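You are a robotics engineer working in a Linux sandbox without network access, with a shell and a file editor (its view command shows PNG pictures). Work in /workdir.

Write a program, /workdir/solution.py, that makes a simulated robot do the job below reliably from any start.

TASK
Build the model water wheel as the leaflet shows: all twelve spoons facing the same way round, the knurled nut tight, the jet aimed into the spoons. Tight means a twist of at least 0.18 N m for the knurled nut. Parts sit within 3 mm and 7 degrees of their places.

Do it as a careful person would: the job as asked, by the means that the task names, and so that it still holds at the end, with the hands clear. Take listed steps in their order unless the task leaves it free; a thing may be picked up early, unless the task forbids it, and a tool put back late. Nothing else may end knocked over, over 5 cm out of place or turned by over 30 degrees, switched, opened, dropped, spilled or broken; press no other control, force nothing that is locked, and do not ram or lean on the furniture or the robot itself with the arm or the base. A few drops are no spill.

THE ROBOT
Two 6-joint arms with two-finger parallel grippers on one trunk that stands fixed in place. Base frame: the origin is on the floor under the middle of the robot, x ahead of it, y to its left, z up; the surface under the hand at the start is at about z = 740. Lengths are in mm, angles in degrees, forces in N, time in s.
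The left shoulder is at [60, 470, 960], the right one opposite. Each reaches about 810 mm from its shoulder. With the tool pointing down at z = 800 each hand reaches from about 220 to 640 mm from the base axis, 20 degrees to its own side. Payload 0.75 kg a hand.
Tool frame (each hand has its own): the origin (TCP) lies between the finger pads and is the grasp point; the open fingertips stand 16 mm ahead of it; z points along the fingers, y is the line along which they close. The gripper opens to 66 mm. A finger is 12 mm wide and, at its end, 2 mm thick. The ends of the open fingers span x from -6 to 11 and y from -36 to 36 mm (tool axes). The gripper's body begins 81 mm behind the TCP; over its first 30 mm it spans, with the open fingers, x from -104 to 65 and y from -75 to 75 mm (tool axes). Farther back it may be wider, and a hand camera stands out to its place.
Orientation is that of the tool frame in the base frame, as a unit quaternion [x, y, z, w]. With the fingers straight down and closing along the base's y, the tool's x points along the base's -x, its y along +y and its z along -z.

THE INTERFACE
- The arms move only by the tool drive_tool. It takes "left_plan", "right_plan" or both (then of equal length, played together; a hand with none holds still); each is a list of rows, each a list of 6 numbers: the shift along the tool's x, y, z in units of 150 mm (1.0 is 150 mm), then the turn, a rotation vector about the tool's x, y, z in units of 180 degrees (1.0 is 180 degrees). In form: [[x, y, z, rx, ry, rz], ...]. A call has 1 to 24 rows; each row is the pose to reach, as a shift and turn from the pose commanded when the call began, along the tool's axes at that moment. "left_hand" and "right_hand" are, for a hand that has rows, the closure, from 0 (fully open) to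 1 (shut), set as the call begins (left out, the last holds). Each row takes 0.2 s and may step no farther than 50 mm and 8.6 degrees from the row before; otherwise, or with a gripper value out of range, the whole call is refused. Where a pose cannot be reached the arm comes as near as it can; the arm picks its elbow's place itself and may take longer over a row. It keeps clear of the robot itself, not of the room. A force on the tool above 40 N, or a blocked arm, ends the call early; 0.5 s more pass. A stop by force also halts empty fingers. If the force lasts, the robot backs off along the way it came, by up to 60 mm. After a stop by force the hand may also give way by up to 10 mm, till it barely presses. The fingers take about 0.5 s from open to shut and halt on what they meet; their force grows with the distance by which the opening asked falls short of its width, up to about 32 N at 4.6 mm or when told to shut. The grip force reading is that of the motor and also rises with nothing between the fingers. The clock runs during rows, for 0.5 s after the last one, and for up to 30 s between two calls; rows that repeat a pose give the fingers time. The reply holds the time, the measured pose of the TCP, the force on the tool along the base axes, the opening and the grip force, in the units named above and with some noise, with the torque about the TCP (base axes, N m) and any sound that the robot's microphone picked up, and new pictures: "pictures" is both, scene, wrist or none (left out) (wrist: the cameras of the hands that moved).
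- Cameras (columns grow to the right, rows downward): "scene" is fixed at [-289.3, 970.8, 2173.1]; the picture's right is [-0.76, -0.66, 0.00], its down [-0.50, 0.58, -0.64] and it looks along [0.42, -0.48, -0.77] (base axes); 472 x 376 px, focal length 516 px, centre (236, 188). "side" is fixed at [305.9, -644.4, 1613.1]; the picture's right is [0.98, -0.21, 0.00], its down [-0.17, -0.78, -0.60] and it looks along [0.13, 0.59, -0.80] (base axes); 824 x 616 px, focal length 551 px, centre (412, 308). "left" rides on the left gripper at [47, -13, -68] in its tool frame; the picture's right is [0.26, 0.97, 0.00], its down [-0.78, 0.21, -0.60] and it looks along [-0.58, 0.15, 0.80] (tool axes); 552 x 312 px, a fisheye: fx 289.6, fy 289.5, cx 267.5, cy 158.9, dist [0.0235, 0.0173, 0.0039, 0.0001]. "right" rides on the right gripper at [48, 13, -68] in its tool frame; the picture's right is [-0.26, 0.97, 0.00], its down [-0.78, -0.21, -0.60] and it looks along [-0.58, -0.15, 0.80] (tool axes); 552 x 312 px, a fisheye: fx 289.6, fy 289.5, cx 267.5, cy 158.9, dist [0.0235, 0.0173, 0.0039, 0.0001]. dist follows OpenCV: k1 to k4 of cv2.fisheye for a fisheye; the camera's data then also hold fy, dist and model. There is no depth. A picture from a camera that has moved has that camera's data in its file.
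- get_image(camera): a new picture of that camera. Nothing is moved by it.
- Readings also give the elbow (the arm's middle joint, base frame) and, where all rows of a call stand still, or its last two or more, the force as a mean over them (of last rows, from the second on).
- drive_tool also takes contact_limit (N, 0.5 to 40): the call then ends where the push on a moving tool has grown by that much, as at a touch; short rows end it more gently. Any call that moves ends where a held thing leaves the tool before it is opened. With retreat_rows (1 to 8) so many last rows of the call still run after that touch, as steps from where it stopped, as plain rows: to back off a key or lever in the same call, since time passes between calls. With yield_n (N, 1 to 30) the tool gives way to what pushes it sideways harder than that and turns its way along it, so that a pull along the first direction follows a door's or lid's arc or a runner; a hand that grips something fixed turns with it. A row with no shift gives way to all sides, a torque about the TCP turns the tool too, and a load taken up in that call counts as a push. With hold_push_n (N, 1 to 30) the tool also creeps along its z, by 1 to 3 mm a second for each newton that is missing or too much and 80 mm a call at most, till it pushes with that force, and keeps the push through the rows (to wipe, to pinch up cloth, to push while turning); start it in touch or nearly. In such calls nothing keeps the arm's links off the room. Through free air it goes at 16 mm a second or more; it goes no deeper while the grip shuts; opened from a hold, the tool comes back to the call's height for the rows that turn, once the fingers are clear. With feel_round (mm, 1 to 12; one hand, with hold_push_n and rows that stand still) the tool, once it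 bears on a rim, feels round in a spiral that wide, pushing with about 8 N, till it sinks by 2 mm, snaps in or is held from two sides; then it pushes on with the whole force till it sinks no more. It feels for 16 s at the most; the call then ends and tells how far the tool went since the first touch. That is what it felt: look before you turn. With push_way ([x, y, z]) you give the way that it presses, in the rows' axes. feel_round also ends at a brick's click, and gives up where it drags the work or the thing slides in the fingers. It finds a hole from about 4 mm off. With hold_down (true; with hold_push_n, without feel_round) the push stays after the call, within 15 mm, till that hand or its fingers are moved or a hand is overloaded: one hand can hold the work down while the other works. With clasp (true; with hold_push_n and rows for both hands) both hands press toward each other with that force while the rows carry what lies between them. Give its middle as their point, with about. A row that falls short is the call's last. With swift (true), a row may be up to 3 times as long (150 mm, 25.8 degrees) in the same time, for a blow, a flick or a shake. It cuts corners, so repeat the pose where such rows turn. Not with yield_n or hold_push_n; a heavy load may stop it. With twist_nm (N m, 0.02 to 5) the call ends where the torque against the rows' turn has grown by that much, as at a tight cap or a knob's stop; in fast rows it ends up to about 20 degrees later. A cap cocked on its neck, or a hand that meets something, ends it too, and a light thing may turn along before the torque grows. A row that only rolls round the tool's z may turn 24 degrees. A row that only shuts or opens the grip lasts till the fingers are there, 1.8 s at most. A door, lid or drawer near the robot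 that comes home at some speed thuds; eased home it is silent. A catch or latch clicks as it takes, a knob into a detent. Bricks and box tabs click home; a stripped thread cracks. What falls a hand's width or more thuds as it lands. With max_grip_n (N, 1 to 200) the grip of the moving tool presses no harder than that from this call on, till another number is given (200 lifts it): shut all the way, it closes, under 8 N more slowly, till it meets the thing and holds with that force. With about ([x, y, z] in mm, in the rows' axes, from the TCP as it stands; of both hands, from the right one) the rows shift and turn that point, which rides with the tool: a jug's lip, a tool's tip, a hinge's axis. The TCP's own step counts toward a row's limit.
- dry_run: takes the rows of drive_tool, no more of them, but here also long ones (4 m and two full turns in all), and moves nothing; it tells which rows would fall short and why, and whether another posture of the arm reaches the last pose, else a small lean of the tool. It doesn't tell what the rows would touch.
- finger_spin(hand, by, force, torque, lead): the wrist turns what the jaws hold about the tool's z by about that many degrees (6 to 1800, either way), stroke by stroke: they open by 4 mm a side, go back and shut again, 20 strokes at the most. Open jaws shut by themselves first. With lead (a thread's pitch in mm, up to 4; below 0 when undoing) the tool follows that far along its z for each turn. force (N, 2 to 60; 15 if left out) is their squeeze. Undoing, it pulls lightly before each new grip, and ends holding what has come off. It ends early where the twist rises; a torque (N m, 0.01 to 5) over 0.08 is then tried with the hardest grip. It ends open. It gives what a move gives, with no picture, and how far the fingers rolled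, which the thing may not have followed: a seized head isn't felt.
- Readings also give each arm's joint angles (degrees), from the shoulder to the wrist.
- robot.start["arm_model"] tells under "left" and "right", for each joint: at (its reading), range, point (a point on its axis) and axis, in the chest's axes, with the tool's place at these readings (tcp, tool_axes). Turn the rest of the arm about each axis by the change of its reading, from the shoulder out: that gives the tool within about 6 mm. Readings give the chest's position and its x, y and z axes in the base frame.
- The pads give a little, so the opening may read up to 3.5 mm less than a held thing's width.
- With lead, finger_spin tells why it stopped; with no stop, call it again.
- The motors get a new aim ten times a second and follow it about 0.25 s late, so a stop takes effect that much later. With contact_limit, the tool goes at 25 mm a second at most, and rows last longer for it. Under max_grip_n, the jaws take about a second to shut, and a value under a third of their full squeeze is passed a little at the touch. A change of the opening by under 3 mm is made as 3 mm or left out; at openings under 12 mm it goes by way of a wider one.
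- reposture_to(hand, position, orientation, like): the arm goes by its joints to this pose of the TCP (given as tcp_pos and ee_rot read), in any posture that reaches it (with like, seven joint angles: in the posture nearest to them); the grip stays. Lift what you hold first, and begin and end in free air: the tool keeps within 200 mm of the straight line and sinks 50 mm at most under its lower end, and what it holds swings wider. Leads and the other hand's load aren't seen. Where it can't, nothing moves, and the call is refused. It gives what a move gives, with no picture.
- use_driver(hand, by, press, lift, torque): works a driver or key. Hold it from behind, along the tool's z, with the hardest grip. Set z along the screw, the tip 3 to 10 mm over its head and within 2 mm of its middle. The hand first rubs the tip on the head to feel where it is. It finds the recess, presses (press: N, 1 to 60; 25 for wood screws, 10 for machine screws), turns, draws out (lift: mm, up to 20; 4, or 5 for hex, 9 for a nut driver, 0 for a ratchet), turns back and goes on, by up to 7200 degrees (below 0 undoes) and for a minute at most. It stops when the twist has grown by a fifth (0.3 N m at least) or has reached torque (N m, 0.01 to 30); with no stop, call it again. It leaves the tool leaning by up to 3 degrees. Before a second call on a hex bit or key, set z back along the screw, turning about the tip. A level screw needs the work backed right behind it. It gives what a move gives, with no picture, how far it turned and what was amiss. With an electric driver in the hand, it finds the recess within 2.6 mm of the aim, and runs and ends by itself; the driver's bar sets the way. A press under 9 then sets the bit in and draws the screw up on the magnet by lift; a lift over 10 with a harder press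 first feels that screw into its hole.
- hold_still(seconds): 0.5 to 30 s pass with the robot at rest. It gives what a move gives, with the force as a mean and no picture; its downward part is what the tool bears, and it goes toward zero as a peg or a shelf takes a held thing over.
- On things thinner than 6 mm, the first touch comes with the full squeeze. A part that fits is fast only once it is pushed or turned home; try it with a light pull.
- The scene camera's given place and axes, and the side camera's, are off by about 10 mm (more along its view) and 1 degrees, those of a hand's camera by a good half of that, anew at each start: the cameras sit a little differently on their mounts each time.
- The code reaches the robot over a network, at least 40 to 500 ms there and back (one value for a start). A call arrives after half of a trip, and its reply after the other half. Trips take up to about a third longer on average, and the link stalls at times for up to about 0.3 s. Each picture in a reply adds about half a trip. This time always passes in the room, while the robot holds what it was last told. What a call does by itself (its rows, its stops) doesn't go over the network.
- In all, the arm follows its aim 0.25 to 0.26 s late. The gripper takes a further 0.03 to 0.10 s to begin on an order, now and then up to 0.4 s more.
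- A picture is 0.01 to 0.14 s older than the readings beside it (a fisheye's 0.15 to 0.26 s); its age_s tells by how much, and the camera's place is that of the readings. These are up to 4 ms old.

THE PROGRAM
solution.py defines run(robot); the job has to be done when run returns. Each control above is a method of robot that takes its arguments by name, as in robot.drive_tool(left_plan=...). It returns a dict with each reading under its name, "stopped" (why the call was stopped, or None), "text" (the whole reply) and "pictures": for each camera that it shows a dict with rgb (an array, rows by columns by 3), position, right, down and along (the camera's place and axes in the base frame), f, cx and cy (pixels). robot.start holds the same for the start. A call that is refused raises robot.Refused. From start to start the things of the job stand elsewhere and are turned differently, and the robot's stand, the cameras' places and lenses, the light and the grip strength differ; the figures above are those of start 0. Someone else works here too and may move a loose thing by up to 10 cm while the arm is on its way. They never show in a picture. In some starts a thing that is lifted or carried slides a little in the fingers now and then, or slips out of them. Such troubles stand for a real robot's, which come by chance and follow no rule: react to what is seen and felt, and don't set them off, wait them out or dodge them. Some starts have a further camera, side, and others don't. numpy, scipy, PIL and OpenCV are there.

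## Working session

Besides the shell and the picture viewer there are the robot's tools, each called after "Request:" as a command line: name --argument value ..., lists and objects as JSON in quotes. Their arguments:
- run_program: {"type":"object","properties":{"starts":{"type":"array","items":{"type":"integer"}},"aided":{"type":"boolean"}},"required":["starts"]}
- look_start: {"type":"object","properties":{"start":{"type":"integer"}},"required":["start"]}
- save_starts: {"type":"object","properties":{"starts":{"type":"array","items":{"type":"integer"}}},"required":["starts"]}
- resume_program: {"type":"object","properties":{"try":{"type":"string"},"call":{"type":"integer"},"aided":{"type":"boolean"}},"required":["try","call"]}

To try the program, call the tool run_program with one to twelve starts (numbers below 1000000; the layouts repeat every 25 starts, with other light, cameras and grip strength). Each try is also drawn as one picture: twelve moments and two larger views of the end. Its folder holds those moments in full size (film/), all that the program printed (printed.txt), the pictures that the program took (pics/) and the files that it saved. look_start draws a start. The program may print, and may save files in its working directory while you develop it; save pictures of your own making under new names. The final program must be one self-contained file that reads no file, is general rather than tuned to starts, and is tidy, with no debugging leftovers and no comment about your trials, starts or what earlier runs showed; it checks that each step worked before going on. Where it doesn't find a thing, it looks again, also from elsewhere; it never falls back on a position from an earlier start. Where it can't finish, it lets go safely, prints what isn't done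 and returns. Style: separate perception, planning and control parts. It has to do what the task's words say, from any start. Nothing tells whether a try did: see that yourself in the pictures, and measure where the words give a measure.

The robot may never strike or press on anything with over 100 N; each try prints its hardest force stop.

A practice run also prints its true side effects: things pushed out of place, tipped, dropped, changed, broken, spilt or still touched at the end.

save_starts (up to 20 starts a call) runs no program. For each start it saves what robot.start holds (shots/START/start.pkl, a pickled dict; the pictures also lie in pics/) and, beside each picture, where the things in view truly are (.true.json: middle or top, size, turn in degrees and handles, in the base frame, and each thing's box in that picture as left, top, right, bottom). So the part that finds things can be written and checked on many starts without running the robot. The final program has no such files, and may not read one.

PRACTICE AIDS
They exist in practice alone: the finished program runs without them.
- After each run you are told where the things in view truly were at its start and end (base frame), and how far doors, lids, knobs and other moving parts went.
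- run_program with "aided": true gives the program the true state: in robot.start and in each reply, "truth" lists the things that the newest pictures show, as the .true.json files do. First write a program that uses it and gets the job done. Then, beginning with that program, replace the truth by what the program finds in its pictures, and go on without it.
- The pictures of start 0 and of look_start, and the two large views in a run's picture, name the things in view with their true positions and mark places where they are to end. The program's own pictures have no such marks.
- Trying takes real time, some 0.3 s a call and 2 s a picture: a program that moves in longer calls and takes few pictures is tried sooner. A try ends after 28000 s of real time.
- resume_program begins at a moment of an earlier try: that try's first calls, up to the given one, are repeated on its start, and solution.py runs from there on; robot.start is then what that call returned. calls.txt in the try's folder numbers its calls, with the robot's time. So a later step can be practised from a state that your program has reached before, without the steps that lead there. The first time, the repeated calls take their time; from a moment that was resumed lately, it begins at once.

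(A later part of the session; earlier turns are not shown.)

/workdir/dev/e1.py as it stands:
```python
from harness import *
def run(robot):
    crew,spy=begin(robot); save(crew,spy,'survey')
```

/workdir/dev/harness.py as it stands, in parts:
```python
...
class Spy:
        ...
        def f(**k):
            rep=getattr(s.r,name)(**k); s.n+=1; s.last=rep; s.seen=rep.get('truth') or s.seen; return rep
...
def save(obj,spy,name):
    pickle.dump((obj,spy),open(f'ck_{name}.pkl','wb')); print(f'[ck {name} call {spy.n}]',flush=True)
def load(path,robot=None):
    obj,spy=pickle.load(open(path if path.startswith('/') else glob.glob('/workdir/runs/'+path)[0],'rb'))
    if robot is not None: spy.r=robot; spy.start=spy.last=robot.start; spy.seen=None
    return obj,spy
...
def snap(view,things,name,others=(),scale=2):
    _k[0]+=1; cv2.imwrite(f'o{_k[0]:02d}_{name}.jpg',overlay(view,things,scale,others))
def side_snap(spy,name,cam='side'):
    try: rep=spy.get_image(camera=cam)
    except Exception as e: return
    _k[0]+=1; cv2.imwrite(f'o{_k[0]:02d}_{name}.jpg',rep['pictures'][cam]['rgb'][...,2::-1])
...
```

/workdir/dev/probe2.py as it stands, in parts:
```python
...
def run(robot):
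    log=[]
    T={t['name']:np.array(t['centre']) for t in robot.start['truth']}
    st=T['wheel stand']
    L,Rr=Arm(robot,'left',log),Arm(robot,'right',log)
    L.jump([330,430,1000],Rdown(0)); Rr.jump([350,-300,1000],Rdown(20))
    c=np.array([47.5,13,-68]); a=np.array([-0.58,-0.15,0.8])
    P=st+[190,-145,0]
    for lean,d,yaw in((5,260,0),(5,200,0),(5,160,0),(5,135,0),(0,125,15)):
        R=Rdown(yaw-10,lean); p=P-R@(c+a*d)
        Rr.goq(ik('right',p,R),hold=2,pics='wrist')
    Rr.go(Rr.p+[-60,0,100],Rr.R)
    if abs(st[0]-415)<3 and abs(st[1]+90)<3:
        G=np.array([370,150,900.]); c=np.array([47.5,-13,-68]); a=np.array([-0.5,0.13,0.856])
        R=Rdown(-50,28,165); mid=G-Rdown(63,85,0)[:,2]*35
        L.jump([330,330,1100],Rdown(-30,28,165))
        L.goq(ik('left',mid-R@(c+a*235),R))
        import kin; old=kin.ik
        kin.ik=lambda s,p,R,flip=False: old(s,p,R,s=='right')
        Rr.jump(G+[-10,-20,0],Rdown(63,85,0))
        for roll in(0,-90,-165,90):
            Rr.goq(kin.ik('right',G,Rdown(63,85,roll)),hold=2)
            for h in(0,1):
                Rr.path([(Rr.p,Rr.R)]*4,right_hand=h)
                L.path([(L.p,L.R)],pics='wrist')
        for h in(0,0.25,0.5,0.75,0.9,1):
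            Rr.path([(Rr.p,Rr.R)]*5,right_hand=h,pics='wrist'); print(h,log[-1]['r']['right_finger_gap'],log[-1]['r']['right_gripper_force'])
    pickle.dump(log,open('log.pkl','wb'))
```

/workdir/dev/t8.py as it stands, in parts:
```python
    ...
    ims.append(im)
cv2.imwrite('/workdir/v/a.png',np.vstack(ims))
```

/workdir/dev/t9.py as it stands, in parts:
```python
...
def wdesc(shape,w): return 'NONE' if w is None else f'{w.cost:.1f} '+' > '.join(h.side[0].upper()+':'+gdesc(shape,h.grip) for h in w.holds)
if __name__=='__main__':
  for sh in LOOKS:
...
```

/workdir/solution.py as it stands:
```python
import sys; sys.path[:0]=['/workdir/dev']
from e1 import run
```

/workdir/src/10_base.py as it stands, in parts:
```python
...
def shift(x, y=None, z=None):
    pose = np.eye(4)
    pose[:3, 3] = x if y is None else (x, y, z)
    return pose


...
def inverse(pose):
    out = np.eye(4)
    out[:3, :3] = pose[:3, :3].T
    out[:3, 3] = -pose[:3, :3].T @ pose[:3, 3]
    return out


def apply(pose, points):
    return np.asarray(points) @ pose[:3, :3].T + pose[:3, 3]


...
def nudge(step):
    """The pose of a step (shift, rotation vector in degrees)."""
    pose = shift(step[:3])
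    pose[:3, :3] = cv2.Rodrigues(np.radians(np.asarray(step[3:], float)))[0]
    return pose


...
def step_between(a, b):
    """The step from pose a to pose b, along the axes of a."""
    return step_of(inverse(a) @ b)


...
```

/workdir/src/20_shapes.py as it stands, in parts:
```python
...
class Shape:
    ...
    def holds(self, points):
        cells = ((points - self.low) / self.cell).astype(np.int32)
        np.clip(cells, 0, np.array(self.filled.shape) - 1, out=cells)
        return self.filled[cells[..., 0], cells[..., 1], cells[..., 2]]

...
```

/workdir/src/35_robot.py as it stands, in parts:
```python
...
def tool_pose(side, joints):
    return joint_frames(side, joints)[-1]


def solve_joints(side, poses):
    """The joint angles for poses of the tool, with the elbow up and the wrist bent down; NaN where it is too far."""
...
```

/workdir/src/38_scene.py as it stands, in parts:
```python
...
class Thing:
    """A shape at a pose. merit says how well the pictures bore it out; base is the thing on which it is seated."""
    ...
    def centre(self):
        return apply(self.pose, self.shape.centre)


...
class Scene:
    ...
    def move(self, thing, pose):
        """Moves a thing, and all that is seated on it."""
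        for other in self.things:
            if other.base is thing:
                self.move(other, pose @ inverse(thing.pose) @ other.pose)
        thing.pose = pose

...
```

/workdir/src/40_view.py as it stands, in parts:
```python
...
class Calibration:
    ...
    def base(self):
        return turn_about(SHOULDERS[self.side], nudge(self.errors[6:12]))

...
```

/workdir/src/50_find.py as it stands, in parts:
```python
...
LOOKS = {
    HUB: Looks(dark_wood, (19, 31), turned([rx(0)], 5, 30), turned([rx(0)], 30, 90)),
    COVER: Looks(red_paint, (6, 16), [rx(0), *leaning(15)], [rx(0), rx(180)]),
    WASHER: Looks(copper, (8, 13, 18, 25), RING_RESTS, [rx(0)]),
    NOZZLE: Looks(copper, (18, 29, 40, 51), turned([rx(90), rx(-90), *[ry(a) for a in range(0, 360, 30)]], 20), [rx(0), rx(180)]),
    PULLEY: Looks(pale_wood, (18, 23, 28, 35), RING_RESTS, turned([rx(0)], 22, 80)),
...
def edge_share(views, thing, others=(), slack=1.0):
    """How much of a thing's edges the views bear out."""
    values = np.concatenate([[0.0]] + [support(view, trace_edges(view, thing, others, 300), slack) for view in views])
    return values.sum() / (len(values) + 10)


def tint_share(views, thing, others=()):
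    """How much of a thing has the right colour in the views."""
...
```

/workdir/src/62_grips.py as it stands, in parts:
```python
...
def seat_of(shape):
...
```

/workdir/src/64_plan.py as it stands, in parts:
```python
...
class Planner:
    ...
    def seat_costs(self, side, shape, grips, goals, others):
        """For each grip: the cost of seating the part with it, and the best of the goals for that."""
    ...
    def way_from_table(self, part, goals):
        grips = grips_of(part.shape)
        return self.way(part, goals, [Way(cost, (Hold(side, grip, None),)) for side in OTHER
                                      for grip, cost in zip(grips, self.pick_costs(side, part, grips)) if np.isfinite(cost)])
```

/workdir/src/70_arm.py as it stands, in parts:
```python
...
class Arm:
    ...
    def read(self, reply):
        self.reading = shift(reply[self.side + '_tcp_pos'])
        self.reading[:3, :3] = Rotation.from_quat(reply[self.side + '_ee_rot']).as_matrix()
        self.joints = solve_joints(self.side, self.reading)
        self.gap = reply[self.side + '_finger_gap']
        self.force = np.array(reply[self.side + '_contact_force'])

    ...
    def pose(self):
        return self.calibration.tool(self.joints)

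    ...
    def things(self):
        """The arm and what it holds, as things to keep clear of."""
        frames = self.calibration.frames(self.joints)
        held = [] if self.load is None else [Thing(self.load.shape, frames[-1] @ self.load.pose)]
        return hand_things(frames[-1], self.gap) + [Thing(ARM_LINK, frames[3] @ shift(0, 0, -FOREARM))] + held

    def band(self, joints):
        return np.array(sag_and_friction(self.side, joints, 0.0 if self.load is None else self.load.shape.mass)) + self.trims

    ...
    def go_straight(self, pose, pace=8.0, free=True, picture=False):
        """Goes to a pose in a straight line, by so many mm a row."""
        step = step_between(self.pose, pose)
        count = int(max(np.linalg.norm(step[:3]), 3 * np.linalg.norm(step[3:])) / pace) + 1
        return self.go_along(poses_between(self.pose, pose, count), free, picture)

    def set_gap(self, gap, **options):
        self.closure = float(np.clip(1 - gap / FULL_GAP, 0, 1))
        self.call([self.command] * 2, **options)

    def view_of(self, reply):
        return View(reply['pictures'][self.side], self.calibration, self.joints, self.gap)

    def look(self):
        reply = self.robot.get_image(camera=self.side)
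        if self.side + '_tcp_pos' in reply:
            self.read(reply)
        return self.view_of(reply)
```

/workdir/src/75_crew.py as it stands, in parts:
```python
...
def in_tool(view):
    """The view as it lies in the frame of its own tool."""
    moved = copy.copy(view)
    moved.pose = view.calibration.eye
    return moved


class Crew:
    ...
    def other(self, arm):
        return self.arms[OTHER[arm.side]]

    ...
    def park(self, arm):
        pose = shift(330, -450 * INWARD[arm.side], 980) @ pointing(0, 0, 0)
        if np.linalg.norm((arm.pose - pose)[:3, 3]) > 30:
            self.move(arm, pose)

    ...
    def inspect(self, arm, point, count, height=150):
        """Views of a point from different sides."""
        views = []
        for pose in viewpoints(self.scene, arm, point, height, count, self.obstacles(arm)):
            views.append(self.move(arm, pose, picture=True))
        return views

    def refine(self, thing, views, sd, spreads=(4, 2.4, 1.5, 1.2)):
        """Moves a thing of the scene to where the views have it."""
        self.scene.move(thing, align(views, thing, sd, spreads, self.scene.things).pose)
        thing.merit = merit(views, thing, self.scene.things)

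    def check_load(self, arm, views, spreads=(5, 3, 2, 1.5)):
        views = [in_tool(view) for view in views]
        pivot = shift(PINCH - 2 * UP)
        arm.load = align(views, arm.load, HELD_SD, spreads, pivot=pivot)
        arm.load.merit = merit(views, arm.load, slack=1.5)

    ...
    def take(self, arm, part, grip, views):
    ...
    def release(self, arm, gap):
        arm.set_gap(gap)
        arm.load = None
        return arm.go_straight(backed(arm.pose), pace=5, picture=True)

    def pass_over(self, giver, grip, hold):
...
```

Request:
run_program --starts '[7,2]' --aided true

```text
start 7: the program ran to its end; ended at 143 s after 44 calls; force stops 0; side effects: none; picture: runs/010_start7/film.png
truly, at the start (base frame, mm): wheel stand middle [467.0, -48.0, 793.0], turned -87.0 degrees; brass spoon middle [371.0, 361.0, 764.0], turned 2.0 degrees; brass spoon middle [372.0, 320.0, 764.0], turned 0.0 degrees; brass spoon middle [417.0, 325.0, 756.0], turned 87.0 degrees; brass spoon middle [415.0, 260.0, 756.0], turned -34.0 degrees; brass spoon middle [372.0, 200.0, 764.0], turned 0.0 degrees; brass spoon middle [372.0, 160.0, 764.0], turned 0.0 degrees; brass spoon middle [506.0, 372.0, 764.0], turned 57.0 degrees; brass spoon middle [364.0, 402.0, 746.0], turned 173.0 degrees; brass spoon middle [309.0, 331.0, 754.0], turned -61.0 degrees; brass spoon middle [502.0, 240.0, 764.0], turned 0.0 degrees; brass spoon middle [502.0, 200.0, 764.0], turned 0.0 degrees; brass spoon middle [311.0, 225.0, 754.0], turned 165.0 degrees; thrust washer middle [303.0, -376.0, 753.0], turned -153.0 degrees; wooden hub middle [520.0, -295.0, 784.0], turned -90.0 degrees; cover plate middle [367.0, -278.0, 758.0], turned -90.0 degrees
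truly, at the end (base frame, mm): wheel stand middle [467.0, -48.0, 793.0], turned -87.0 degrees; brass spoon middle [371.0, 361.0, 764.0], turned 2.0 degrees; brass spoon middle [372.0, 320.0, 764.0], turned 0.0 degrees; brass spoon middle [417.0, 325.0, 756.0], turned 87.0 degrees; brass spoon middle [415.0, 260.0, 756.0], turned -34.0 degrees; brass spoon middle [372.0, 200.0, 764.0], turned 0.0 degrees; brass spoon middle [372.0, 160.0, 764.0], turned 0.0 degrees; brass spoon middle [506.0, 372.0, 764.0], turned 57.0 degrees; brass spoon middle [364.0, 402.0, 746.0], turned 173.0 degrees; brass spoon middle [309.0, 331.0, 754.0], turned -61.0 degrees; brass spoon middle [502.0, 240.0, 764.0], turned 0.0 degrees; brass spoon middle [502.0, 200.0, 764.0], turned 0.0 degrees; brass spoon middle [311.0, 225.0, 754.0], turned 165.0 degrees; thrust washer middle [303.0, -376.0, 753.0], turned -153.0 degrees; wooden hub middle [520.0, -295.0, 784.0], turned -90.0 degrees; cover plate middle [367.0, -278.0, 758.0], turned -90.0 degrees
[('hub', np.float64(0.99)), ('cover', np.float64(1.15)), ('washer', np.float64(1.12)), ('nozzle', np.float64(1.02)), ('pulley', np.float64(0.92)), ('spoon', np.float64(0.9)), ('spoon', np.float64(0.9)), ('spoon', np.float64(0.89)), ('spoon', np.float64(0.88)), ('spoon', np.float64(0.88)), ('spoon', np.float64(0.87)), ('spoon', np.float64(0.87)), ('spoon', np.float64(0.85)), ('spoon', np.float64(0.85)), ('spoon', np.float64(0.81)), ('spoon', np.float64(0.76)), ('spoon', np.float64(0.75)), ('nut', np.float64(1.08))]
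[ck survey call 44]

start 2: the program ran to its end; ended at 149 s after 44 calls; force stops 0; side effects: none; picture: runs/010_start2/film.png
truly, at the start (base frame, mm): wheel stand middle [465.0, -40.0, 793.0], turned -90.0 degrees; brass spoon middle [354.0, 385.0, 754.0], turned 112.0 degrees; brass spoon middle [372.0, 320.0, 764.0], turned 0.0 degrees; brass spoon middle [372.0, 280.0, 764.0], turned 0.0 degrees; brass spoon middle [372.0, 240.0, 764.0], turned 0.0 degrees; brass spoon middle [372.0, 200.0, 764.0], turned 0.0 degrees; brass spoon middle [404.0, 138.0, 754.0], turned 52.0 degrees; brass spoon middle [502.0, 360.0, 764.0], turned 0.0 degrees; brass spoon middle [502.0, 320.0, 764.0], turned 0.0 degrees; brass spoon middle [277.0, 326.0, 746.0], turned 93.0 degrees; brass spoon middle [281.0, 164.0, 746.0], turned 111.0 degrees; brass spoon middle [507.0, 398.0, 750.0], turned -179.0 degrees; brass spoon middle [502.0, 160.0, 764.0], turned 0.0 degrees; thrust washer middle [310.0, -358.0, 754.0], turned 16.0 degrees; wooden hub middle [508.0, -280.0, 784.0], turned -88.0 degrees; cover plate middle [355.0, -267.0, 758.0], turned -88.0 degrees
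truly, at the end (base frame, mm): wheel stand middle [465.0, -40.0, 793.0], turned -90.0 degrees; brass spoon middle [354.0, 385.0, 754.0], turned 112.0 degrees; brass spoon middle [372.0, 320.0, 764.0], turned 0.0 degrees; brass spoon middle [372.0, 280.0, 764.0], turned 0.0 degrees; brass spoon middle [372.0, 240.0, 764.0], turned 0.0 degrees; brass spoon middle [372.0, 200.0, 764.0], turned 0.0 degrees; brass spoon middle [404.0, 138.0, 754.0], turned 52.0 degrees; brass spoon middle [502.0, 360.0, 764.0], turned 0.0 degrees; brass spoon middle [502.0, 320.0, 764.0], turned 0.0 degrees; brass spoon middle [277.0, 326.0, 746.0], turned 93.0 degrees; brass spoon middle [281.0, 164.0, 746.0], turned 111.0 degrees; brass spoon middle [507.0, 398.0, 750.0], turned -179.0 degrees; brass spoon middle [502.0, 160.0, 764.0], turned 0.0 degrees; thrust washer middle [310.0, -358.0, 754.0], turned 16.0 degrees; wooden hub middle [508.0, -280.0, 784.0], turned -88.0 degrees; cover plate middle [355.0, -267.0, 758.0], turned -88.0 degrees
[('hub', np.float64(0.95)), ('cover', np.float64(1.06)), ('washer', np.float64(0.95)), ('nozzle', np.float64(1.02)), ('pulley', np.float64(0.89)), ('spoon', np.float64(0.98)), ('spoon', np.float64(0.97)), ('spoon', np.float64(0.95)), ('spoon', np.float64(0.92)), ('spoon', np.float64(0.92)), ('spoon', np.float64(0.91)), ('spoon', np.float64(0.91)), ('spoon', np.float64(0.9)), ('spoon', np.float64(0.9)), ('spoon', np.float64(0.89)), ('spoon', np.float64(0.89)), ('spoon', np.float64(0.8)), ('nut', np.float64(0.98))]
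[ck survey call 44]
```

```bash
cd /workdir; cat > dev/e2.py <<'EOF'
from harness import *
from t9 import wdesc
def lat(arm,goal):  # error of the held part in the goal's axes
    return step_between(goal,arm.pose@arm.load.pose)
def fetch(crew,spy,part,goals):
    sc=crew.scene; way=crew.planner.way_from_table(part,goals); arm=crew.arms[way.holds[0].side]
    arm.set_gap(66); p0=part.pose.copy()
    views=crew.inspect(arm,part.centre,2); crew.refine(part,views,LOOSE_SD)
    print(part.shape.name,'moved',step_between(p0,part.pose),f'merit {part.merit:.2f}')
    for v in views: snap(v,[part],'insp',sc.things,1)
    way=crew.planner.way_from_table(part,goals); print(wdesc(part.shape,way)); grip=way.holds[0].grip; arm=crew.arms[way.holds[0].side]
    crew.take(arm,part,grip,views)
    print('gap',arm.gap,'width',grip.width,'load err',step_between(grip.pose@shift(PINCH),inverse(arm.load.pose)@shift(PINCH)),f'merit {arm.load.merit:.2f}')
    snap(in_tool(arm.view_of(spy.last)),[arm.load],'held')
    return arm,grip,way
def seat(crew,spy,arm,grip,base,locals_):
    sc=crew.scene; shape=arm.load.shape; st=seat_of(shape)
    c,b=crew.planner.seat_costs(arm.side,shape,[grip._replace(pose=inverse(arm.load.pose))],base.pose@locals_,sc.things); local=locals_[b[0]]; print('seat cost',c)
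    goal=lambda h: shift(0,0,h)@base.pose@local
    tool=lambda h: goal(h)@inverse(arm.load.pose)
    def observe(v,tag):
        l0=arm.load.pose.copy(); b0=base.pose.copy(); crew.check_load(arm,[v],(2.4,1.5,1.2))
        held=Thing(shape,arm.pose@arm.load.pose); sc.things.append(held); crew.refine(base,[v],SEATED_SD); snap(v,[held,base],tag,sc.things); sc.things.remove(held)
        print(tag,'load',step_between(l0,arm.load.pose),f'{arm.load.merit:.2f}','base',step_between(b0,base.pose),f'{base.merit:.2f}','at',lat(arm,goal(0)))
    observe(crew.move(arm,tool(st.entry+HOVER),True),'hover')
    for k in range(2): observe(arm.go_straight(tool(st.entry+2),pace=3,picture=True),'near')
    for h in [st.entry-4]+list(np.arange(st.entry-12,0,-16))+[-2]:
        arm.go_straight(tool(h),pace=2.5,free=False); e=lat(arm,goal(0)); print('  h',round(h,1),'at',e,'F',arm.force)
        if (arm.pose@arm.load.pose)[2,3]-goal(h)[2,3]>6: print('STUCK'); break
    observe(arm.look(),'down')
    part=Thing(shape,goal(0),base); v=crew.release(arm,grip.gap); sc.things.append(part); p0=part.pose.copy()
    crew.refine(part,[v],LOOSE_SD); snap(v,[part],'left',sc.things); print('after',step_between(p0,part.pose),f'{part.merit:.2f}')
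    return part
def run(robot):
    crew,spy=load('010_start7/ck_survey.pkl',robot); sc=crew.scene; stand=sc.all(STAND)[0]
    for shape in (WASHER,HUB):
        st=seat_of(shape)
        arm=crew.arms[RIGHT]; arm.set_gap(66); p0=stand.pose.copy(); crew.refine(stand,crew.inspect(arm,apply(stand.pose,[0,0,60]),2,160),SEATED_SD); print('stand',step_between(p0,stand.pose),stand.merit)
        arm,grip,way=fetch(crew,spy,sc.all(shape)[0],stand.pose@st.poses)
        seat(crew,spy,arm,grip,stand,st.poses); side_snap(spy,'side')
    crew.park(arm); save(crew,spy,'hub')
EOF
sed -i 's/from e1/from e2/' solution.py
```

```text
(no output)
```

Request:
resume_program --try "010_start7" --call 44 --aided true

```text
start 7: the program crashed; ended at 153 s after 3 calls; force stops 0; side effects: none; picture: runs/011_start7/film.png
truly, at the start (base frame, mm): wheel stand middle [467.0, -48.0, 793.0], turned -87.0 degrees; brass spoon middle [371.0, 361.0, 764.0], turned 2.0 degrees; brass spoon middle [372.0, 320.0, 764.0], turned 0.0 degrees; brass spoon middle [417.0, 325.0, 756.0], turned 87.0 degrees; brass spoon middle [415.0, 260.0, 756.0], turned -34.0 degrees; brass spoon middle [372.0, 200.0, 764.0], turned 0.0 degrees; brass spoon middle [372.0, 160.0, 764.0], turned 0.0 degrees; brass spoon middle [506.0, 372.0, 764.0], turned 57.0 degrees; brass spoon middle [364.0, 402.0, 746.0], turned 173.0 degrees; brass spoon middle [309.0, 331.0, 754.0], turned -61.0 degrees; brass spoon middle [502.0, 240.0, 764.0], turned 0.0 degrees; brass spoon middle [502.0, 200.0, 764.0], turned 0.0 degrees; brass spoon middle [311.0, 225.0, 754.0], turned 165.0 degrees; thrust washer middle [303.0, -376.0, 753.0], turned -153.0 degrees; wooden hub middle [520.0, -295.0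, 784.0], turned -90.0 degrees; cover plate middle [367.0, -278.0, 758.0], turned -90.0 degrees
truly, at the end (base frame, mm): wheel stand middle [467.0, -48.0, 793.0], turned -87.0 degrees; brass spoon middle [371.0, 361.0, 764.0], turned 2.0 degrees; brass spoon middle [372.0, 320.0, 764.0], turned 0.0 degrees; brass spoon middle [417.0, 325.0, 756.0], turned 87.0 degrees; brass spoon middle [415.0, 260.0, 756.0], turned -34.0 degrees; brass spoon middle [372.0, 200.0, 764.0], turned 0.0 degrees; brass spoon middle [372.0, 160.0, 764.0], turned 0.0 degrees; brass spoon middle [506.0, 372.0, 764.0], turned 57.0 degrees; brass spoon middle [364.0, 402.0, 746.0], turned 173.0 degrees; brass spoon middle [309.0, 331.0, 754.0], turned -61.0 degrees; brass spoon middle [502.0, 240.0, 764.0], turned 0.0 degrees; brass spoon middle [502.0, 200.0, 764.0], turned 0.0 degrees; brass spoon middle [311.0, 225.0, 754.0], turned 165.0 degrees; thrust washer middle [303.0, -376.0, 753.0], turned -153.0 degrees; wooden hub middle [520.0, -295.0, 784.0], turned -90.0 degrees; cover plate middle [367.0, -278.0, 758.0], turned -90.0 degrees
Traceback (most recent call last):
  File "/workdir/dev/e2.py", line 38, in run
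    arm=crew.arms[RIGHT]; arm.set_gap(66); p0=stand.pose.copy(); crew.refine(stand,crew.inspect(arm,apply(stand.pose,[0,0,60]),2,160),SEATED_SD); print('stand',step_between(p0,stand.pose),stand.merit)
                                                                 ~~~~~~~~~~~^^^^^^^^^^^^^^^^^^^^^^^^^^^^^^^^^^^^^^^^^^^^^^^^^^^^^^^^^^^^^^^^^^^^
  File "/workdir/src/75_crew.py", line 61, in refine
    thing.merit = merit(views, thing, self.scene.things)
                  ~~~~~^^^^^^^^^^^^^^^^^^^^^^^^^^^^^^^^^
  File "/workdir/src/50_find.py", line 150, in merit
    return edge_share(views, thing, others, slack) + 0.4 * tint_share(views, thing, others)
                                                           ~~~~~~~~~~^^^^^^^^^^^^^^^^^^^^^^
  File "/workdir/src/50_find.py", line 145, in tint_share
    values.append(LOOKS[thing.shape].tint(view.colours(sample(view.rgb, pixels)[None]))[0, seen])
                  ~~~~~^^^^^^^^^^^^^
KeyError: <lib.Shape object at 0x7fc382fd9bd0>
```

```bash
cd /workdir; python3 - <<'EOF'
s=open('/workdir/src/50_find.py').read()
s=s.replace("    return edge_share(views, thing, others, slack) + 0.4 * tint_share(views, thing, others)","    tint = tint_share(views, thing, others) if thing.shape in LOOKS else 0.7\n    return edge_share(views, thing, others, slack) + 0.4 * tint")
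open('/workdir/src/50_find.py','w').write(s)
EOF
cat > dev/fake.py <<'EOF'
"""A crude stand-in for the robot, to catch coding slips before a real try: perfect arm, grey pictures."""
from harness import *
class Fake:
    def __init__(s,crew):
        s.crew=crew; s.cmd={k:a.command.copy() for k,a in crew.arms.items()}; s.pose={k:a.reading.copy() for k,a in crew.arms.items()}; s.gap={k:a.gap for k,a in crew.arms.items()}
        v=crew.views[0]; s.pic=dict(rgb=np.full((312,552,3),100,np.uint8),f=v.focal[0],fy=v.focal[1],cx=v.middle[0],cy=v.middle[1],dist=v.lens); s.start=s.rep()
    def rep(s):
        r=dict(stopped=None,text='',clock=0,pictures={k:s.pic for k in('left','right','side')})
        for k,p in s.pose.items(): r.update({k+'_tcp_pos':p[:3,3],k+'_ee_rot':Rotation.from_matrix(p[:3,:3]).as_quat(),k+'_finger_gap':s.gap[k],k+'_contact_force':[0,0,0],k+'_ft_torque':[0,0,0],k+'_gripper_force':0})
        return r
    def drive_tool(s,**k):
        for side in s.cmd:
            if side+'_plan' in k:
                s.cmd[side]=s.cmd[side]@nudge(np.array(k[side+'_plan'][-1])*ROW_UNITS); q=solve_joints(side,s.cmd[side])
                s.pose[side]=tool_pose(side,q+s.crew.arms[side].band(q)[0]); s.gap[side]=66*(1-k[side+'_hand'])
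        return s.rep()
    def get_image(s,camera): return dict(pictures={camera:s.pic})
    def __getattr__(s,n): return lambda **k: s.rep()
if __name__=='__main__':
    import importlib,harness; os.makedirs('/tmp/fake',exist_ok=True); os.chdir('/tmp/fake'); real=harness.load
    def fload(path,robot=None):
        obj,spy=real(path); f=Fake(getattr(obj,'crew',obj)); spy.r=f; spy.start=spy.last=f.start; spy.seen=None; return obj,spy
    harness.load=fload; importlib.import_module(sys.argv[1]).run(None)
EOF
export OMP_NUM_THREADS=1 OPENBLAS_NUM_THREADS=1; cd dev; python3 fake.py e2 | tail -8
```

```text
  h 53.0 at [-0.13 -0.04 53.01 -0.01  0.02 -0.  ] F [0 0 0]
  h 37.0 at [-0.14 -0.05 36.99 -0.01  0.03 -0.  ] F [0 0 0]
  h 21.0 at [-0.15 -0.05 20.98 -0.01  0.03 -0.  ] F [0 0 0]
  h 5.0 at [-0.16 -0.05  4.96 -0.01  0.03 -0.  ] F [0 0 0]
  h -2 at [-0.16 -0.05 -2.05 -0.01  0.03 -0.  ] F [0 0 0]
down load [0. 0. 0. 0. 0. 0.] 0.00 base [0. 0. 0. 0. 0. 0.] 0.28 at [-0.16 -0.05 -2.05 -0.01  0.03 -0.  ]
after [0. 0. 0. 0. 0. 0.] 0.00
[ck hub call 98]
```

Request:
resume_program --try "010_start7" --call 44 --aided true

```text
start 7: the program ran to its end; ended at 281 s after 55 calls; force stops 0; side effects: none; picture: runs/012_start7/film.png
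truly, at the start (base frame, mm): wheel stand middle [467.0, -48.0, 793.0], turned -87.0 degrees; brass spoon middle [371.0, 361.0, 764.0], turned 2.0 degrees; brass spoon middle [372.0, 320.0, 764.0], turned 0.0 degrees; brass spoon middle [417.0, 325.0, 756.0], turned 87.0 degrees; brass spoon middle [415.0, 260.0, 756.0], turned -34.0 degrees; brass spoon middle [372.0, 200.0, 764.0], turned 0.0 degrees; brass spoon middle [372.0, 160.0, 764.0], turned 0.0 degrees; brass spoon middle [506.0, 372.0, 764.0], turned 57.0 degrees; brass spoon middle [364.0, 402.0, 746.0], turned 173.0 degrees; brass spoon middle [309.0, 331.0, 754.0], turned -61.0 degrees; brass spoon middle [502.0, 240.0, 764.0], turned 0.0 degrees; brass spoon middle [502.0, 200.0, 764.0], turned 0.0 degrees; brass spoon middle [311.0, 225.0, 754.0], turned 165.0 degrees; thrust washer middle [303.0, -376.0, 753.0], turned -153.0 degrees; wooden hub middle [520.0, -295.0, 784.0], turned -90.0 degrees; cover plate middle [367.0, -278.0, 758.0], turned -90.0 degrees
truly, at the end (base frame, mm): wheel stand middle [467.0, -48.0, 793.0], turned -87.0 degrees; brass spoon middle [371.0, 361.0, 764.0], turned 2.0 degrees; brass spoon middle [372.0, 320.0, 764.0], turned 0.0 degrees; brass spoon middle [417.0, 325.0, 756.0], turned 87.0 degrees; brass spoon middle [415.0, 260.0, 756.0], turned -34.0 degrees; brass spoon middle [372.0, 200.0, 764.0], turned 0.0 degrees; brass spoon middle [372.0, 160.0, 764.0], turned 0.0 degrees; brass spoon middle [506.0, 372.0, 764.0], turned 57.0 degrees; brass spoon middle [364.0, 402.0, 746.0], turned 173.0 degrees; brass spoon middle [309.0, 331.0, 754.0], turned -61.0 degrees; brass spoon middle [502.0, 240.0, 764.0], turned 0.0 degrees; brass spoon middle [502.0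, 200.0, 764.0], turned 0.0 degrees; brass spoon middle [311.0, 225.0, 754.0], turned 165.0 degrees; thrust washer middle [467.0, -47.0, 778.0], turned 23.0 degrees; wooden hub middle [467.0, -48.0, 816.0], turned -57.0 degrees; cover plate middle [367.0, -278.0, 758.0], turned -90.0 degrees
13  0.14 -0.09] 1.0656918333789718
washer moved [ 0.24  0.02  0.3  -2.84  1.12 -0.4 ] merit 1.00
4.8 R:w40l15
gap 36.2 width 40 load err [ 0.76  0.01 -1.29  1.4  -1.42  0.11] merit 0.87
seat cost [1.07]
hover load [-0.52 -0.01 -0.15  0.46 -2.3   0.11] 1.06 base [-0.11  0.4  -0.71 -0.01 -0.03  0.13] 1.08 at [ 0.67  0.6  88.25  0.41 -2.25  0.3 ]
near load [ 0.24  0.13  0.47 -1.72  4.26 -0.06] 1.02 base [ 0.54  0.07  0.22  0.02 -0.11 -0.  ] 1.06 at [ 1.17  0.51 73.26 -1.49  4.08 -0.04]
near load [-0.14 -0.   -0.6   0.9  -4.23  0.14] 1.04 base [-0.63 -0.14 -0.18 -0.02  0.04 -0.05] 1.09 at [-0.19 -0.04 75.55  0.98 -4.09  0.23]
  h 69.0 at [ 0.76  0.32 66.84  0.18 -0.22 -0.04] F [ 0.9  0.6 -1. ]
  h 61.0 at [-0.12  0.68 58.61  0.19 -0.24  0.14] F [ 1.9  1.4 -1.9]
  h 45.0 at [-0.12  0.62 43.02  0.24 -0.15  0.13] F [ 0.  -1.5 -3.1]
  h 29.0 at [-0.09  0.55 27.22  0.15 -0.09 -0.1 ] F [ 1.3  0.2 -2.2]
  h 13.0 at [-0.15  0.53 11.79  0.23 -0.11 -0.01] F [-1.1 -2.1 -2.1]
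  h -2 at [-0.65 -0.13 -0.53  0.08 -0.04  0.08] F [1.6 2.4 1.4]
down load [ 0.6   0.13 -0.99 -0.43 -2.28  0.25] 0.73 base [ 0.53 -0.32  0.01 -0.06  0.26  0.09] 0.99 at [ 0.65 -0.29 -1.54 -0.41 -2.06  0.24]
after [ 0.13 -0.33  1.25 -1.15 -0.21 -0.01] 1.09
stand [-0.19  0.2   0.3   0.07 -0.29 -0.04] 1.0293645400365952
hub moved [-0.82  0.31  0.51  0.23 -0.04 -0.06] merit 0.95
1.7 R:w24l15
gap 23.0 width 23.6 load err [-0.    0.07 -0.39  0.1   0.46 -0.15] merit 0.98
seat cost [0.46]
hover load [-0.06  0.05 -0.26  0.17  0.07 -0.  ] 0.97 base [-0.41  0.11 -0.17  0.01  0.06 -0.1 ] 0.89 at [-0.52 -0.06 77.08  0.3   0.08 -0.  ]
near load [ 0.   -0.01  0.03 -0.05  0.07 -0.01] 0.98 base [-0.37  0.02 -0.32 -0.01  0.09 -0.04] 1.01 at [-1.53  0.2  65.85  0.05  0.16 -0.  ]
near load [ 0.   -0.01 -0.01 -0.04 -0.03  0.  ] 0.97 base [ 0.1  -0.12 -0.05 -0.02  0.06  0.07] 0.99 at [-0.84 -0.42 66.03 -0.15  0.02 -0.09]
  h 61.0 at [-0.69  0.08 59.96 -0.04  0.23 -0.05] F [-0.7 -0.7 -2.4]
  h 53.0 at [-0.83  0.18 51.82  0.06  0.2   0.16] F [ 0.5  1.2 -4.4]
  h 37.0 at [-0.9   0.28 33.02 -0.11  0.45 -0.09] F [ 3.2  3.6 -2.5]
  h 21.0 at [-0.34  0.1  19.6   0.    0.16  0.2 ] F [ 1.9  3.1 -2.4]
  h 5.0 at [0.04 0.34 6.17 0.08 0.02 0.33] F [-2.8 -3.2 -3.5]
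  h -2 at [ 0.34 -0.09  1.5   0.09 -0.1   0.03] F [-4.8 -4.3 -3.2]
down load [ 0.24 -0.08 -0.05 -0.06 -0.28 -0.66] 0.96 base [ 0.58 -0.35  0.42  0.02  0.06  0.02] 1.05 at [ 0.22  0.44  1.02 -0.01 -0.43 -0.64]
after [ 0.23  0.44  0.23  0.15  0.1  -0.65] 0.97
[ck hub call 99]
```

```bash
cd /workdir; ls runs/012_start7; cat > dev/m.py <<'EOF'
import sys,glob,cv2,numpy as np
# usage: m.py run pattern[,pattern] cols width
fs=sorted(sum([glob.glob(f'/workdir/runs/{sys.argv[1]}*/{p}') for p in sys.argv[2].split(',')],[])); cols=int(sys.argv[3]); w=int(sys.argv[4]); ims=[]
for f in fs:
    im=cv2.imread(f); im=cv2.resize(im,(w,int(w*im.shape[0]/im.shape[1])),interpolation=cv2.INTER_AREA); cv2.putText(im,f.split('/')[-1][:-4],(3,14),0,.5,(0,0,255),1); ims.append(im)
h=max(i.shape[0] for i in ims); ims=[np.pad(i,((0,h-i.shape[0]),(0,0),(0,0))) for i in ims]; ims+=[0*ims[0]]*(-len(ims)%cols)
cv2.imwrite('/workdir/v/a.png',np.vstack([np.hstack(ims[k:k+cols]) for k in range(0,len(ims),cols)]))
EOF
python3 dev/m.py 012 'o03*,o05*,o07*,o12*,o14*,o17*' 2 760
```

```text
calls.txt
ck_hub.pkl
film
film.png
o01_insp.jpg
o02_insp.jpg
o03_held.jpg
o04_hover.jpg
o05_near.jpg
o06_near.jpg
o07_down.jpg
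o08_left.jpg
o09_side.jpg
o10_insp.jpg
o11_insp.jpg
o12_held.jpg
o13_hover.jpg
o14_near.jpg
o15_near.jpg
o16_down.jpg
o17_left.jpg
o18_side.jpg
pics
printed.txt
solution.py
```

View /workdir/v/a.png

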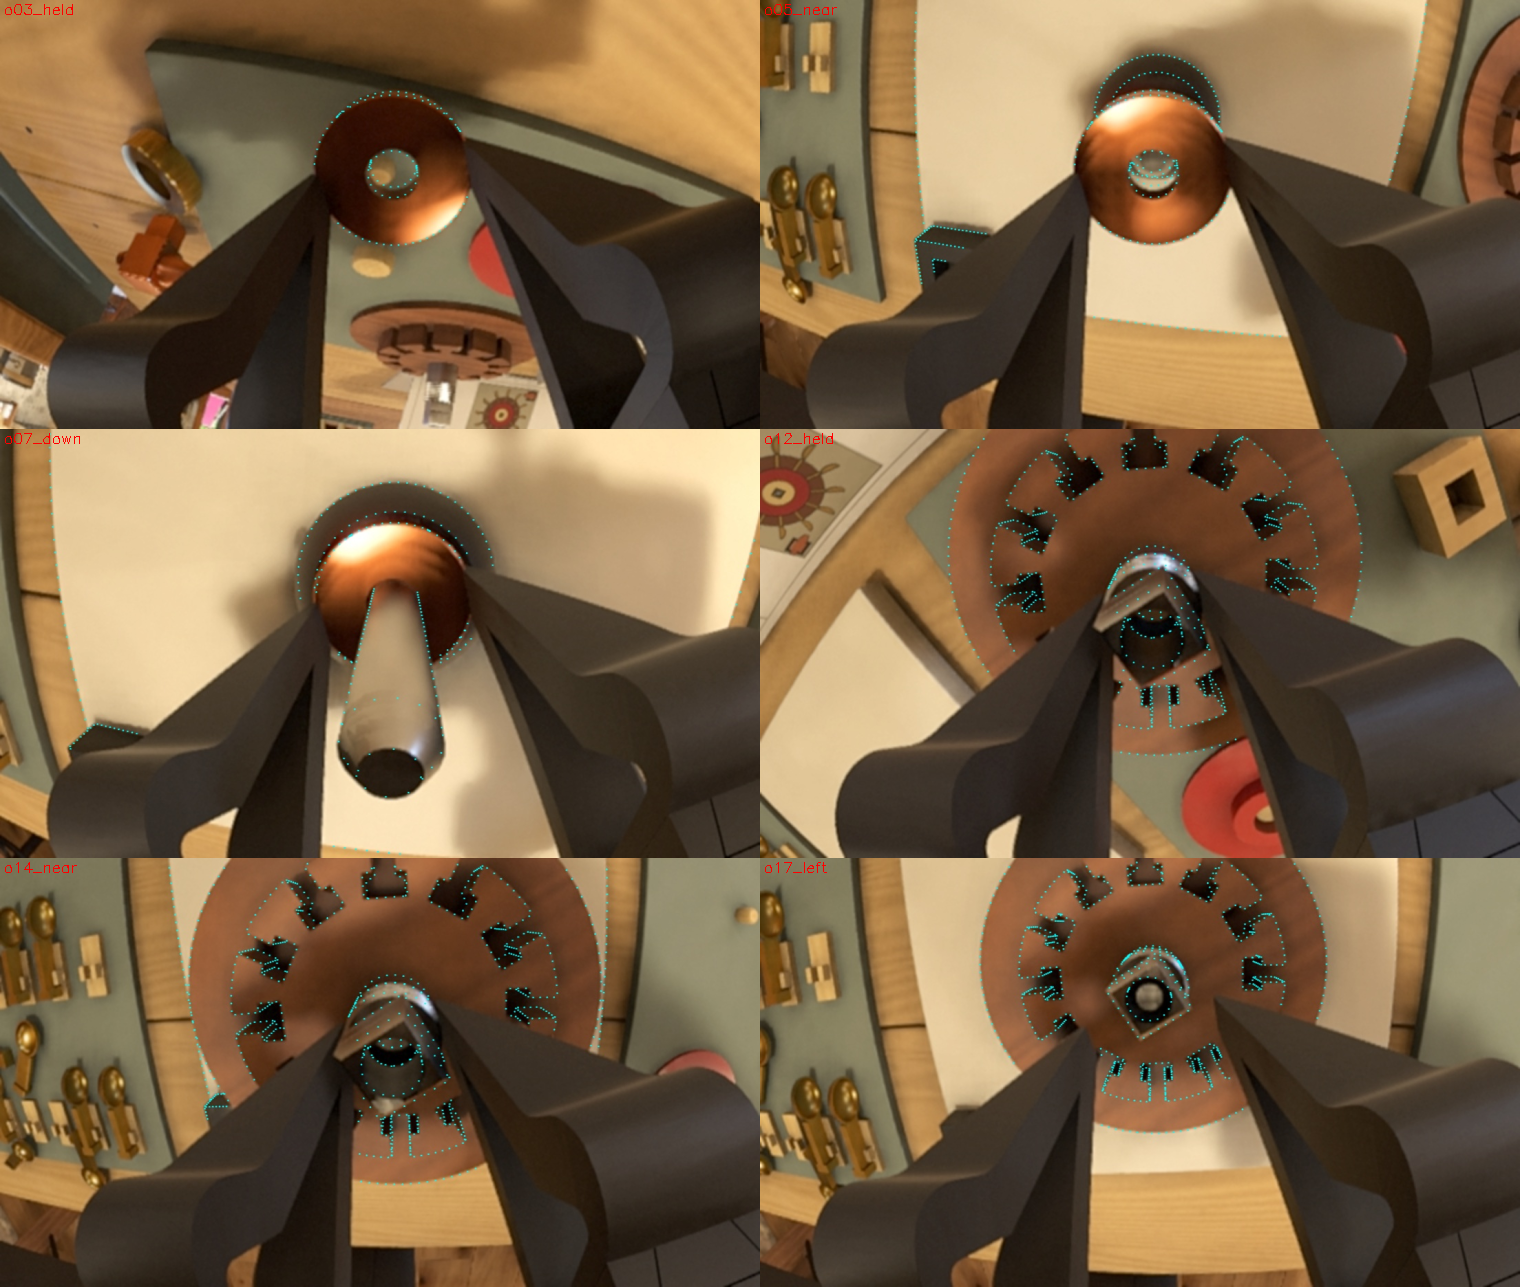

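```bash
cd /workdir
cat > dev/e3.py <<'EOF'
from e2 import *
def free_slots(sc):
    hub=sc.all(HUB)[0]; P=seat_of(SPOON).poses
    return P[[all(np.linalg.norm((hub.pose@p)[:3,3]-t.place)>8 for t in sc.all(SPOON) if t.base is hub) for p in P]]
def insert(crew,spy,arm,grip):
    sc=crew.scene; base=sc.all(HUB)[0]; shape=SPOON; st=seat_of(shape); locals_=free_slots(sc)
    c,b=crew.planner.seat_costs(arm.side,shape,[grip],base.pose@locals_,sc.things); local=locals_[b[0]]; print('seat cost',c)
    goal=lambda h: shift(0,0,h)@base.pose@local
    tool=lambda h: goal(h)@inverse(arm.load.pose)
    def observe(v,tag):
        l0=arm.load.pose.copy(); b0=base.pose.copy(); crew.check_load(arm,[v],(2.4,1.5,1.2))
        held=Thing(shape,arm.pose@arm.load.pose); sc.things.append(held); crew.refine(base,[v],SEATED_SD); snap(v,[held,base],tag,sc.things); sc.things.remove(held)
        print(tag,'load',step_between(l0,arm.load.pose),f'{arm.load.merit:.2f}','base',step_between(b0,base.pose),f'{base.merit:.2f}','at',lat(arm,goal(0)))
    observe(crew.move(arm,tool(st.entry+HOVER),True),'hover')
    for k in range(3): observe(arm.go_straight(tool(st.entry+2.5),pace=3,picture=True),'near')
    save((crew,grip,local),spy,'near%d'%len(locals_))
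    for h in [st.entry-1,st.entry-5,5,-2]:
        arm.go_straight(tool(h),pace=1.5,free=False); e=lat(arm,goal(0)); print('  h',round(h,1),'at',e,'F',arm.force)
        if e[2]-h>6: print('STUCK'); break
    observe(arm.look(),'down')
    part=Thing(shape,goal(0),base); v=crew.release(arm,grip.gap); sc.things.append(part); p0=part.pose.copy()
    crew.refine(part,[v],LOOSE_SD); snap(v,[part],'left',sc.things); print('after',step_between(p0,part.pose),f'{part.merit:.2f}')
def run(robot):
    crew,spy=load('012_start7/ck_hub.pkl',robot); sc=crew.scene; hub=sc.all(HUB)[0]
    for where in ((380,151),(426,252)):
        part=min(sc.all(SPOON),key=lambda t:np.linalg.norm(t.centre[:2]-where))
        arm,grip,way=fetch(crew,spy,part,hub.pose@free_slots(sc))
        for hold in way.holds[1:]:
            crew.pass_over(arm,grip,hold); side_snap(spy,'pass'); crew.park(arm); arm,grip=crew.other(arm),hold.grip
            v=arm.look(); crew.check_load(arm,[v]); snap(in_tool(v),[arm.load],'passed')
            print('gap',arm.gap,'load err',step_between(grip.pose@shift(PINCH),inverse(arm.load.pose)@shift(PINCH)),f'merit {arm.load.merit:.2f}')
        insert(crew,spy,arm,grip); side_snap(spy,'side'); crew.park(arm)
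    save(crew,spy,'two')
EOF
export OMP_NUM_THREADS=1 OPENBLAS_NUM_THREADS=1; sed -i 's/from e2/from e3/' solution.py; cd dev; python3 fake.py e3 | tail -3
```

```text
down load [0. 0. 0. 0. 0. 0.] 0.00 base [0. 0. 0. 0. 0. 0.] 0.00 at [ 0.06  0.1  -2.06  0.02 -0.01 -0.  ]
after [0. 0. 0. 0. 0. 0.] 0.00
[ck two call 162]
```

Request:
resume_program --try "012_start7" --call 99 --aided true

```text
start 7: the program ran to its end; ended at 432 s after 65 calls; force stops 0; side effects: none; picture: runs/013_start7/film.png
truly, at the start (base frame, mm): wheel stand middle [467.0, -48.0, 793.0], turned -87.0 degrees; brass spoon middle [371.0, 361.0, 764.0], turned 2.0 degrees; brass spoon middle [372.0, 320.0, 764.0], turned 0.0 degrees; brass spoon middle [417.0, 325.0, 756.0], turned 87.0 degrees; brass spoon middle [415.0, 260.0, 756.0], turned -34.0 degrees; brass spoon middle [372.0, 200.0, 764.0], turned 0.0 degrees; brass spoon middle [372.0, 160.0, 764.0], turned 0.0 degrees; brass spoon middle [506.0, 372.0, 764.0], turned 57.0 degrees; brass spoon middle [364.0, 402.0, 746.0], turned 173.0 degrees; brass spoon middle [309.0, 331.0, 754.0], turned -61.0 degrees; brass spoon middle [502.0, 240.0, 764.0], turned 0.0 degrees; brass spoon middle [502.0, 200.0, 764.0], turned 0.0 degrees; brass spoon middle [311.0, 225.0, 754.0], turned 165.0 degrees; thrust washer middle [303.0, -376.0, 753.0], turned -153.0 degrees; wooden hub middle [520.0, -295.0, 784.0], turned -90.0 degrees; cover plate middle [367.0, -278.0, 758.0], turned -90.0 degrees
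truly, at the end (base frame, mm): wheel stand middle [467.0, -48.0, 793.0], turned -87.0 degrees; brass spoon middle [371.0, 360.0, 764.0], turned 2.0 degrees; brass spoon middle [372.0, 320.0, 764.0], turned 0.0 degrees; brass spoon middle [417.0, 325.0, 756.0], turned 87.0 degrees; brass spoon middle [395.0, -52.0, 795.0], turned -177.0 degrees; brass spoon middle [372.0, 200.0, 764.0], turned 0.0 degrees; brass spoon middle [402.0, -15.0, 795.0], turned 153.0 degrees; brass spoon middle [506.0, 372.0, 764.0], turned 57.0 degrees; brass spoon middle [364.0, 402.0, 746.0], turned 173.0 degrees; brass spoon middle [309.0, 331.0, 754.0], turned -61.0 degrees; brass spoon middle [502.0, 240.0, 764.0], turned 0.0 degrees; brass spoon middle [502.0, 200.0, 764.0], turned 0.0 degrees; brass spoon middle [311.0, 225.0, 754.0], turned 166.0 degrees; wooden hub middle [467.0, -48.0, 817.0], turned -57.0 degrees; cover plate middle [367.0, -278.0, 758.0], turned -90.0 degrees; belt pulley middle [670.0, -436.0, 749.0], turned 54.0 degrees
9] merit 0.80
2.2 L:F-x25l-15cr
gap 4.9 width 6.1 load err [ 0.87  0.13 -0.44  0.55  0.59  0.72] merit 0.95
seat cost [1.56]
hover load [ 0.05  0.06 -0.36 -0.36 -0.87 -0.27] 0.90 base [ 0.22 -0.15  0.29 -0.   -0.11  0.15] 1.00 at [ 0.11 -0.24 30.3  -0.41 -0.85 -0.46]
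near load [-0.06  0.03  0.1   0.25  0.26 -0.16] 0.94 base [ 0.49  0.68  0.13  0.09 -0.14 -0.09] 1.00 at [ 0.34 -0.05 15.96  0.05 -0.04 -0.06]
near load [ 0.04 -0.1   0.31 -0.29  0.37  0.13] 0.94 base [-0.45 -0.62  0.17 -0.06 -0.   -0.21] 1.01 at [ 0.28 -0.86 18.11 -0.28  0.38  0.39]
near load [-0.01  0.06 -0.16 -0.01 -0.16 -0.24] 0.94 base [ 0.03 -0.03  0.16 -0.02  0.   -0.53] 0.99 at [ 0.05 -0.08 19.33 -0.17 -0.18  0.17]
[ck near12 call 114]
  h 15.1 at [ 0.63 -0.61 13.4  -0.05 -0.25  0.09] F [-2.   2.  -1.9]
  h 11.1 at [ 0.51  0.41  9.09 -0.15  0.08 -0.01] F [ 1.6 -1.3 -1.5]
  h 5 at [ 0.8  -0.45  4.1   0.   -0.1  -0.  ] F [-1.1  3.2 -2. ]
  h -2 at [-1.07  1.28  3.03  0.31  0.3   0.33] F [-2.4  0.7  7.7]
down load [-0.05 -0.08  1.   -0.15  0.69  0.25] 0.80 base [ 0.01 -0.94 -0.2  -0.14 -0.11  0.87] 1.01 at [-0.35  0.2   4.34  0.19  0.8  -0.29]
after [ 0.24  0.33  3.73 -0.03  3.55 -0.11] 0.92
spoon moved [-0.04  0.24 -1.2  -4.49 -0.47  0.27] merit 0.79
7.7 L:E+x4l0cr > R:F-x25l-15cr
gap 14.6 width 13.8 load err [ 0.04 -0.03  0.47  0.47  0.66 -0.25] merit 0.84
gap 5.0 load err [-1.19  0.18  1.33 -1.18  0.04  0.07] merit 1.01
seat cost [1.27]
hover load [-0.15  0.07  1.12 -0.34  0.64 -0.02] 1.01 base [-0.1   0.31 -0.55 -0.17 -0.13  0.32] 0.99 at [-0.01 -0.14 32.34 -0.38  0.26 -0.43]
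near load [-0.14 -0.01 -0.04  0.18 -0.12  0.05] 0.97 base [ 0.14  0.13 -0.04 -0.01 -0.04 -0.01] 0.99 at [ 0.22  0.52 18.34  0.06 -0.3   0.14]
near load [ 0.03  0.01  0.24  0.07  0.2  -0.  ] 0.97 base [ 0.08 -0.02  0.07 -0.01 -0.03  0.05] 1.01 at [ 0.08  0.48 18.93  0.13 -0.02 -0.03]
near load [ 0.06  0.    0.27 -0.04  0.24  0.  ] 0.98 base [-0.18 -0.09 -0.03 -0.06 -0.04  0.02] 1.02 at [ 0.02  0.3  17.75  0.05  0.16 -0.04]
[ck near11 call 154]
  h 15.1 at [-0.48 -0.27 15.18  0.14  0.04 -0.17] F [-0.6  0.1 -1.8]
  h 11.1 at [-0.09  0.08 10.95  0.15  0.02 -0.02] F [-1.2 -1.9 -1.2]
  h 5 at [-0.57  0.2   4.92  0.16 -0.11  0.13] F [-0.3 -0.5 -1.6]
  h -2 at [-0.89 -0.79  2.95 -0.25  0.13 -0.25] F [-2.1 -2.6  1.4]
down load [ 0.19  0.05 -0.53 -0.3  -0.37 -0.24] 1.01 base [ 0.31 -0.05 -0.17 -0.19 -0.08 -0.59] 0.97 at [-0.44 -0.24  2.68 -0.67 -0.4   0.1 ]
after [-0.29 -0.16  4.48 -2.82  3.59 -0.07] 0.95
[ck two call 164]
```

```bash
cd /workdir; ls runs/013_start7 | tr '\n' ' '; python3 dev/m.py 013 'o14*,o15*,o19*,o20*,o21*,o22*' 2 760
```

```text
calls.txt ck_near11.pkl ck_near12.pkl ck_two.pkl film film.png o01_insp.jpg o02_insp.jpg o03_held.jpg o04_hover.jpg o05_near.jpg o06_near.jpg o07_near.jpg o08_down.jpg o09_left.jpg o10_side.jpg o11_insp.jpg o12_insp.jpg o13_held.jpg o14_pass.jpg o15_passed.jpg o16_hover.jpg o17_near.jpg o18_near.jpg o19_near.jpg o20_down.jpg o21_left.jpg o22_side.jpg pics printed.txt solution.py 
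```

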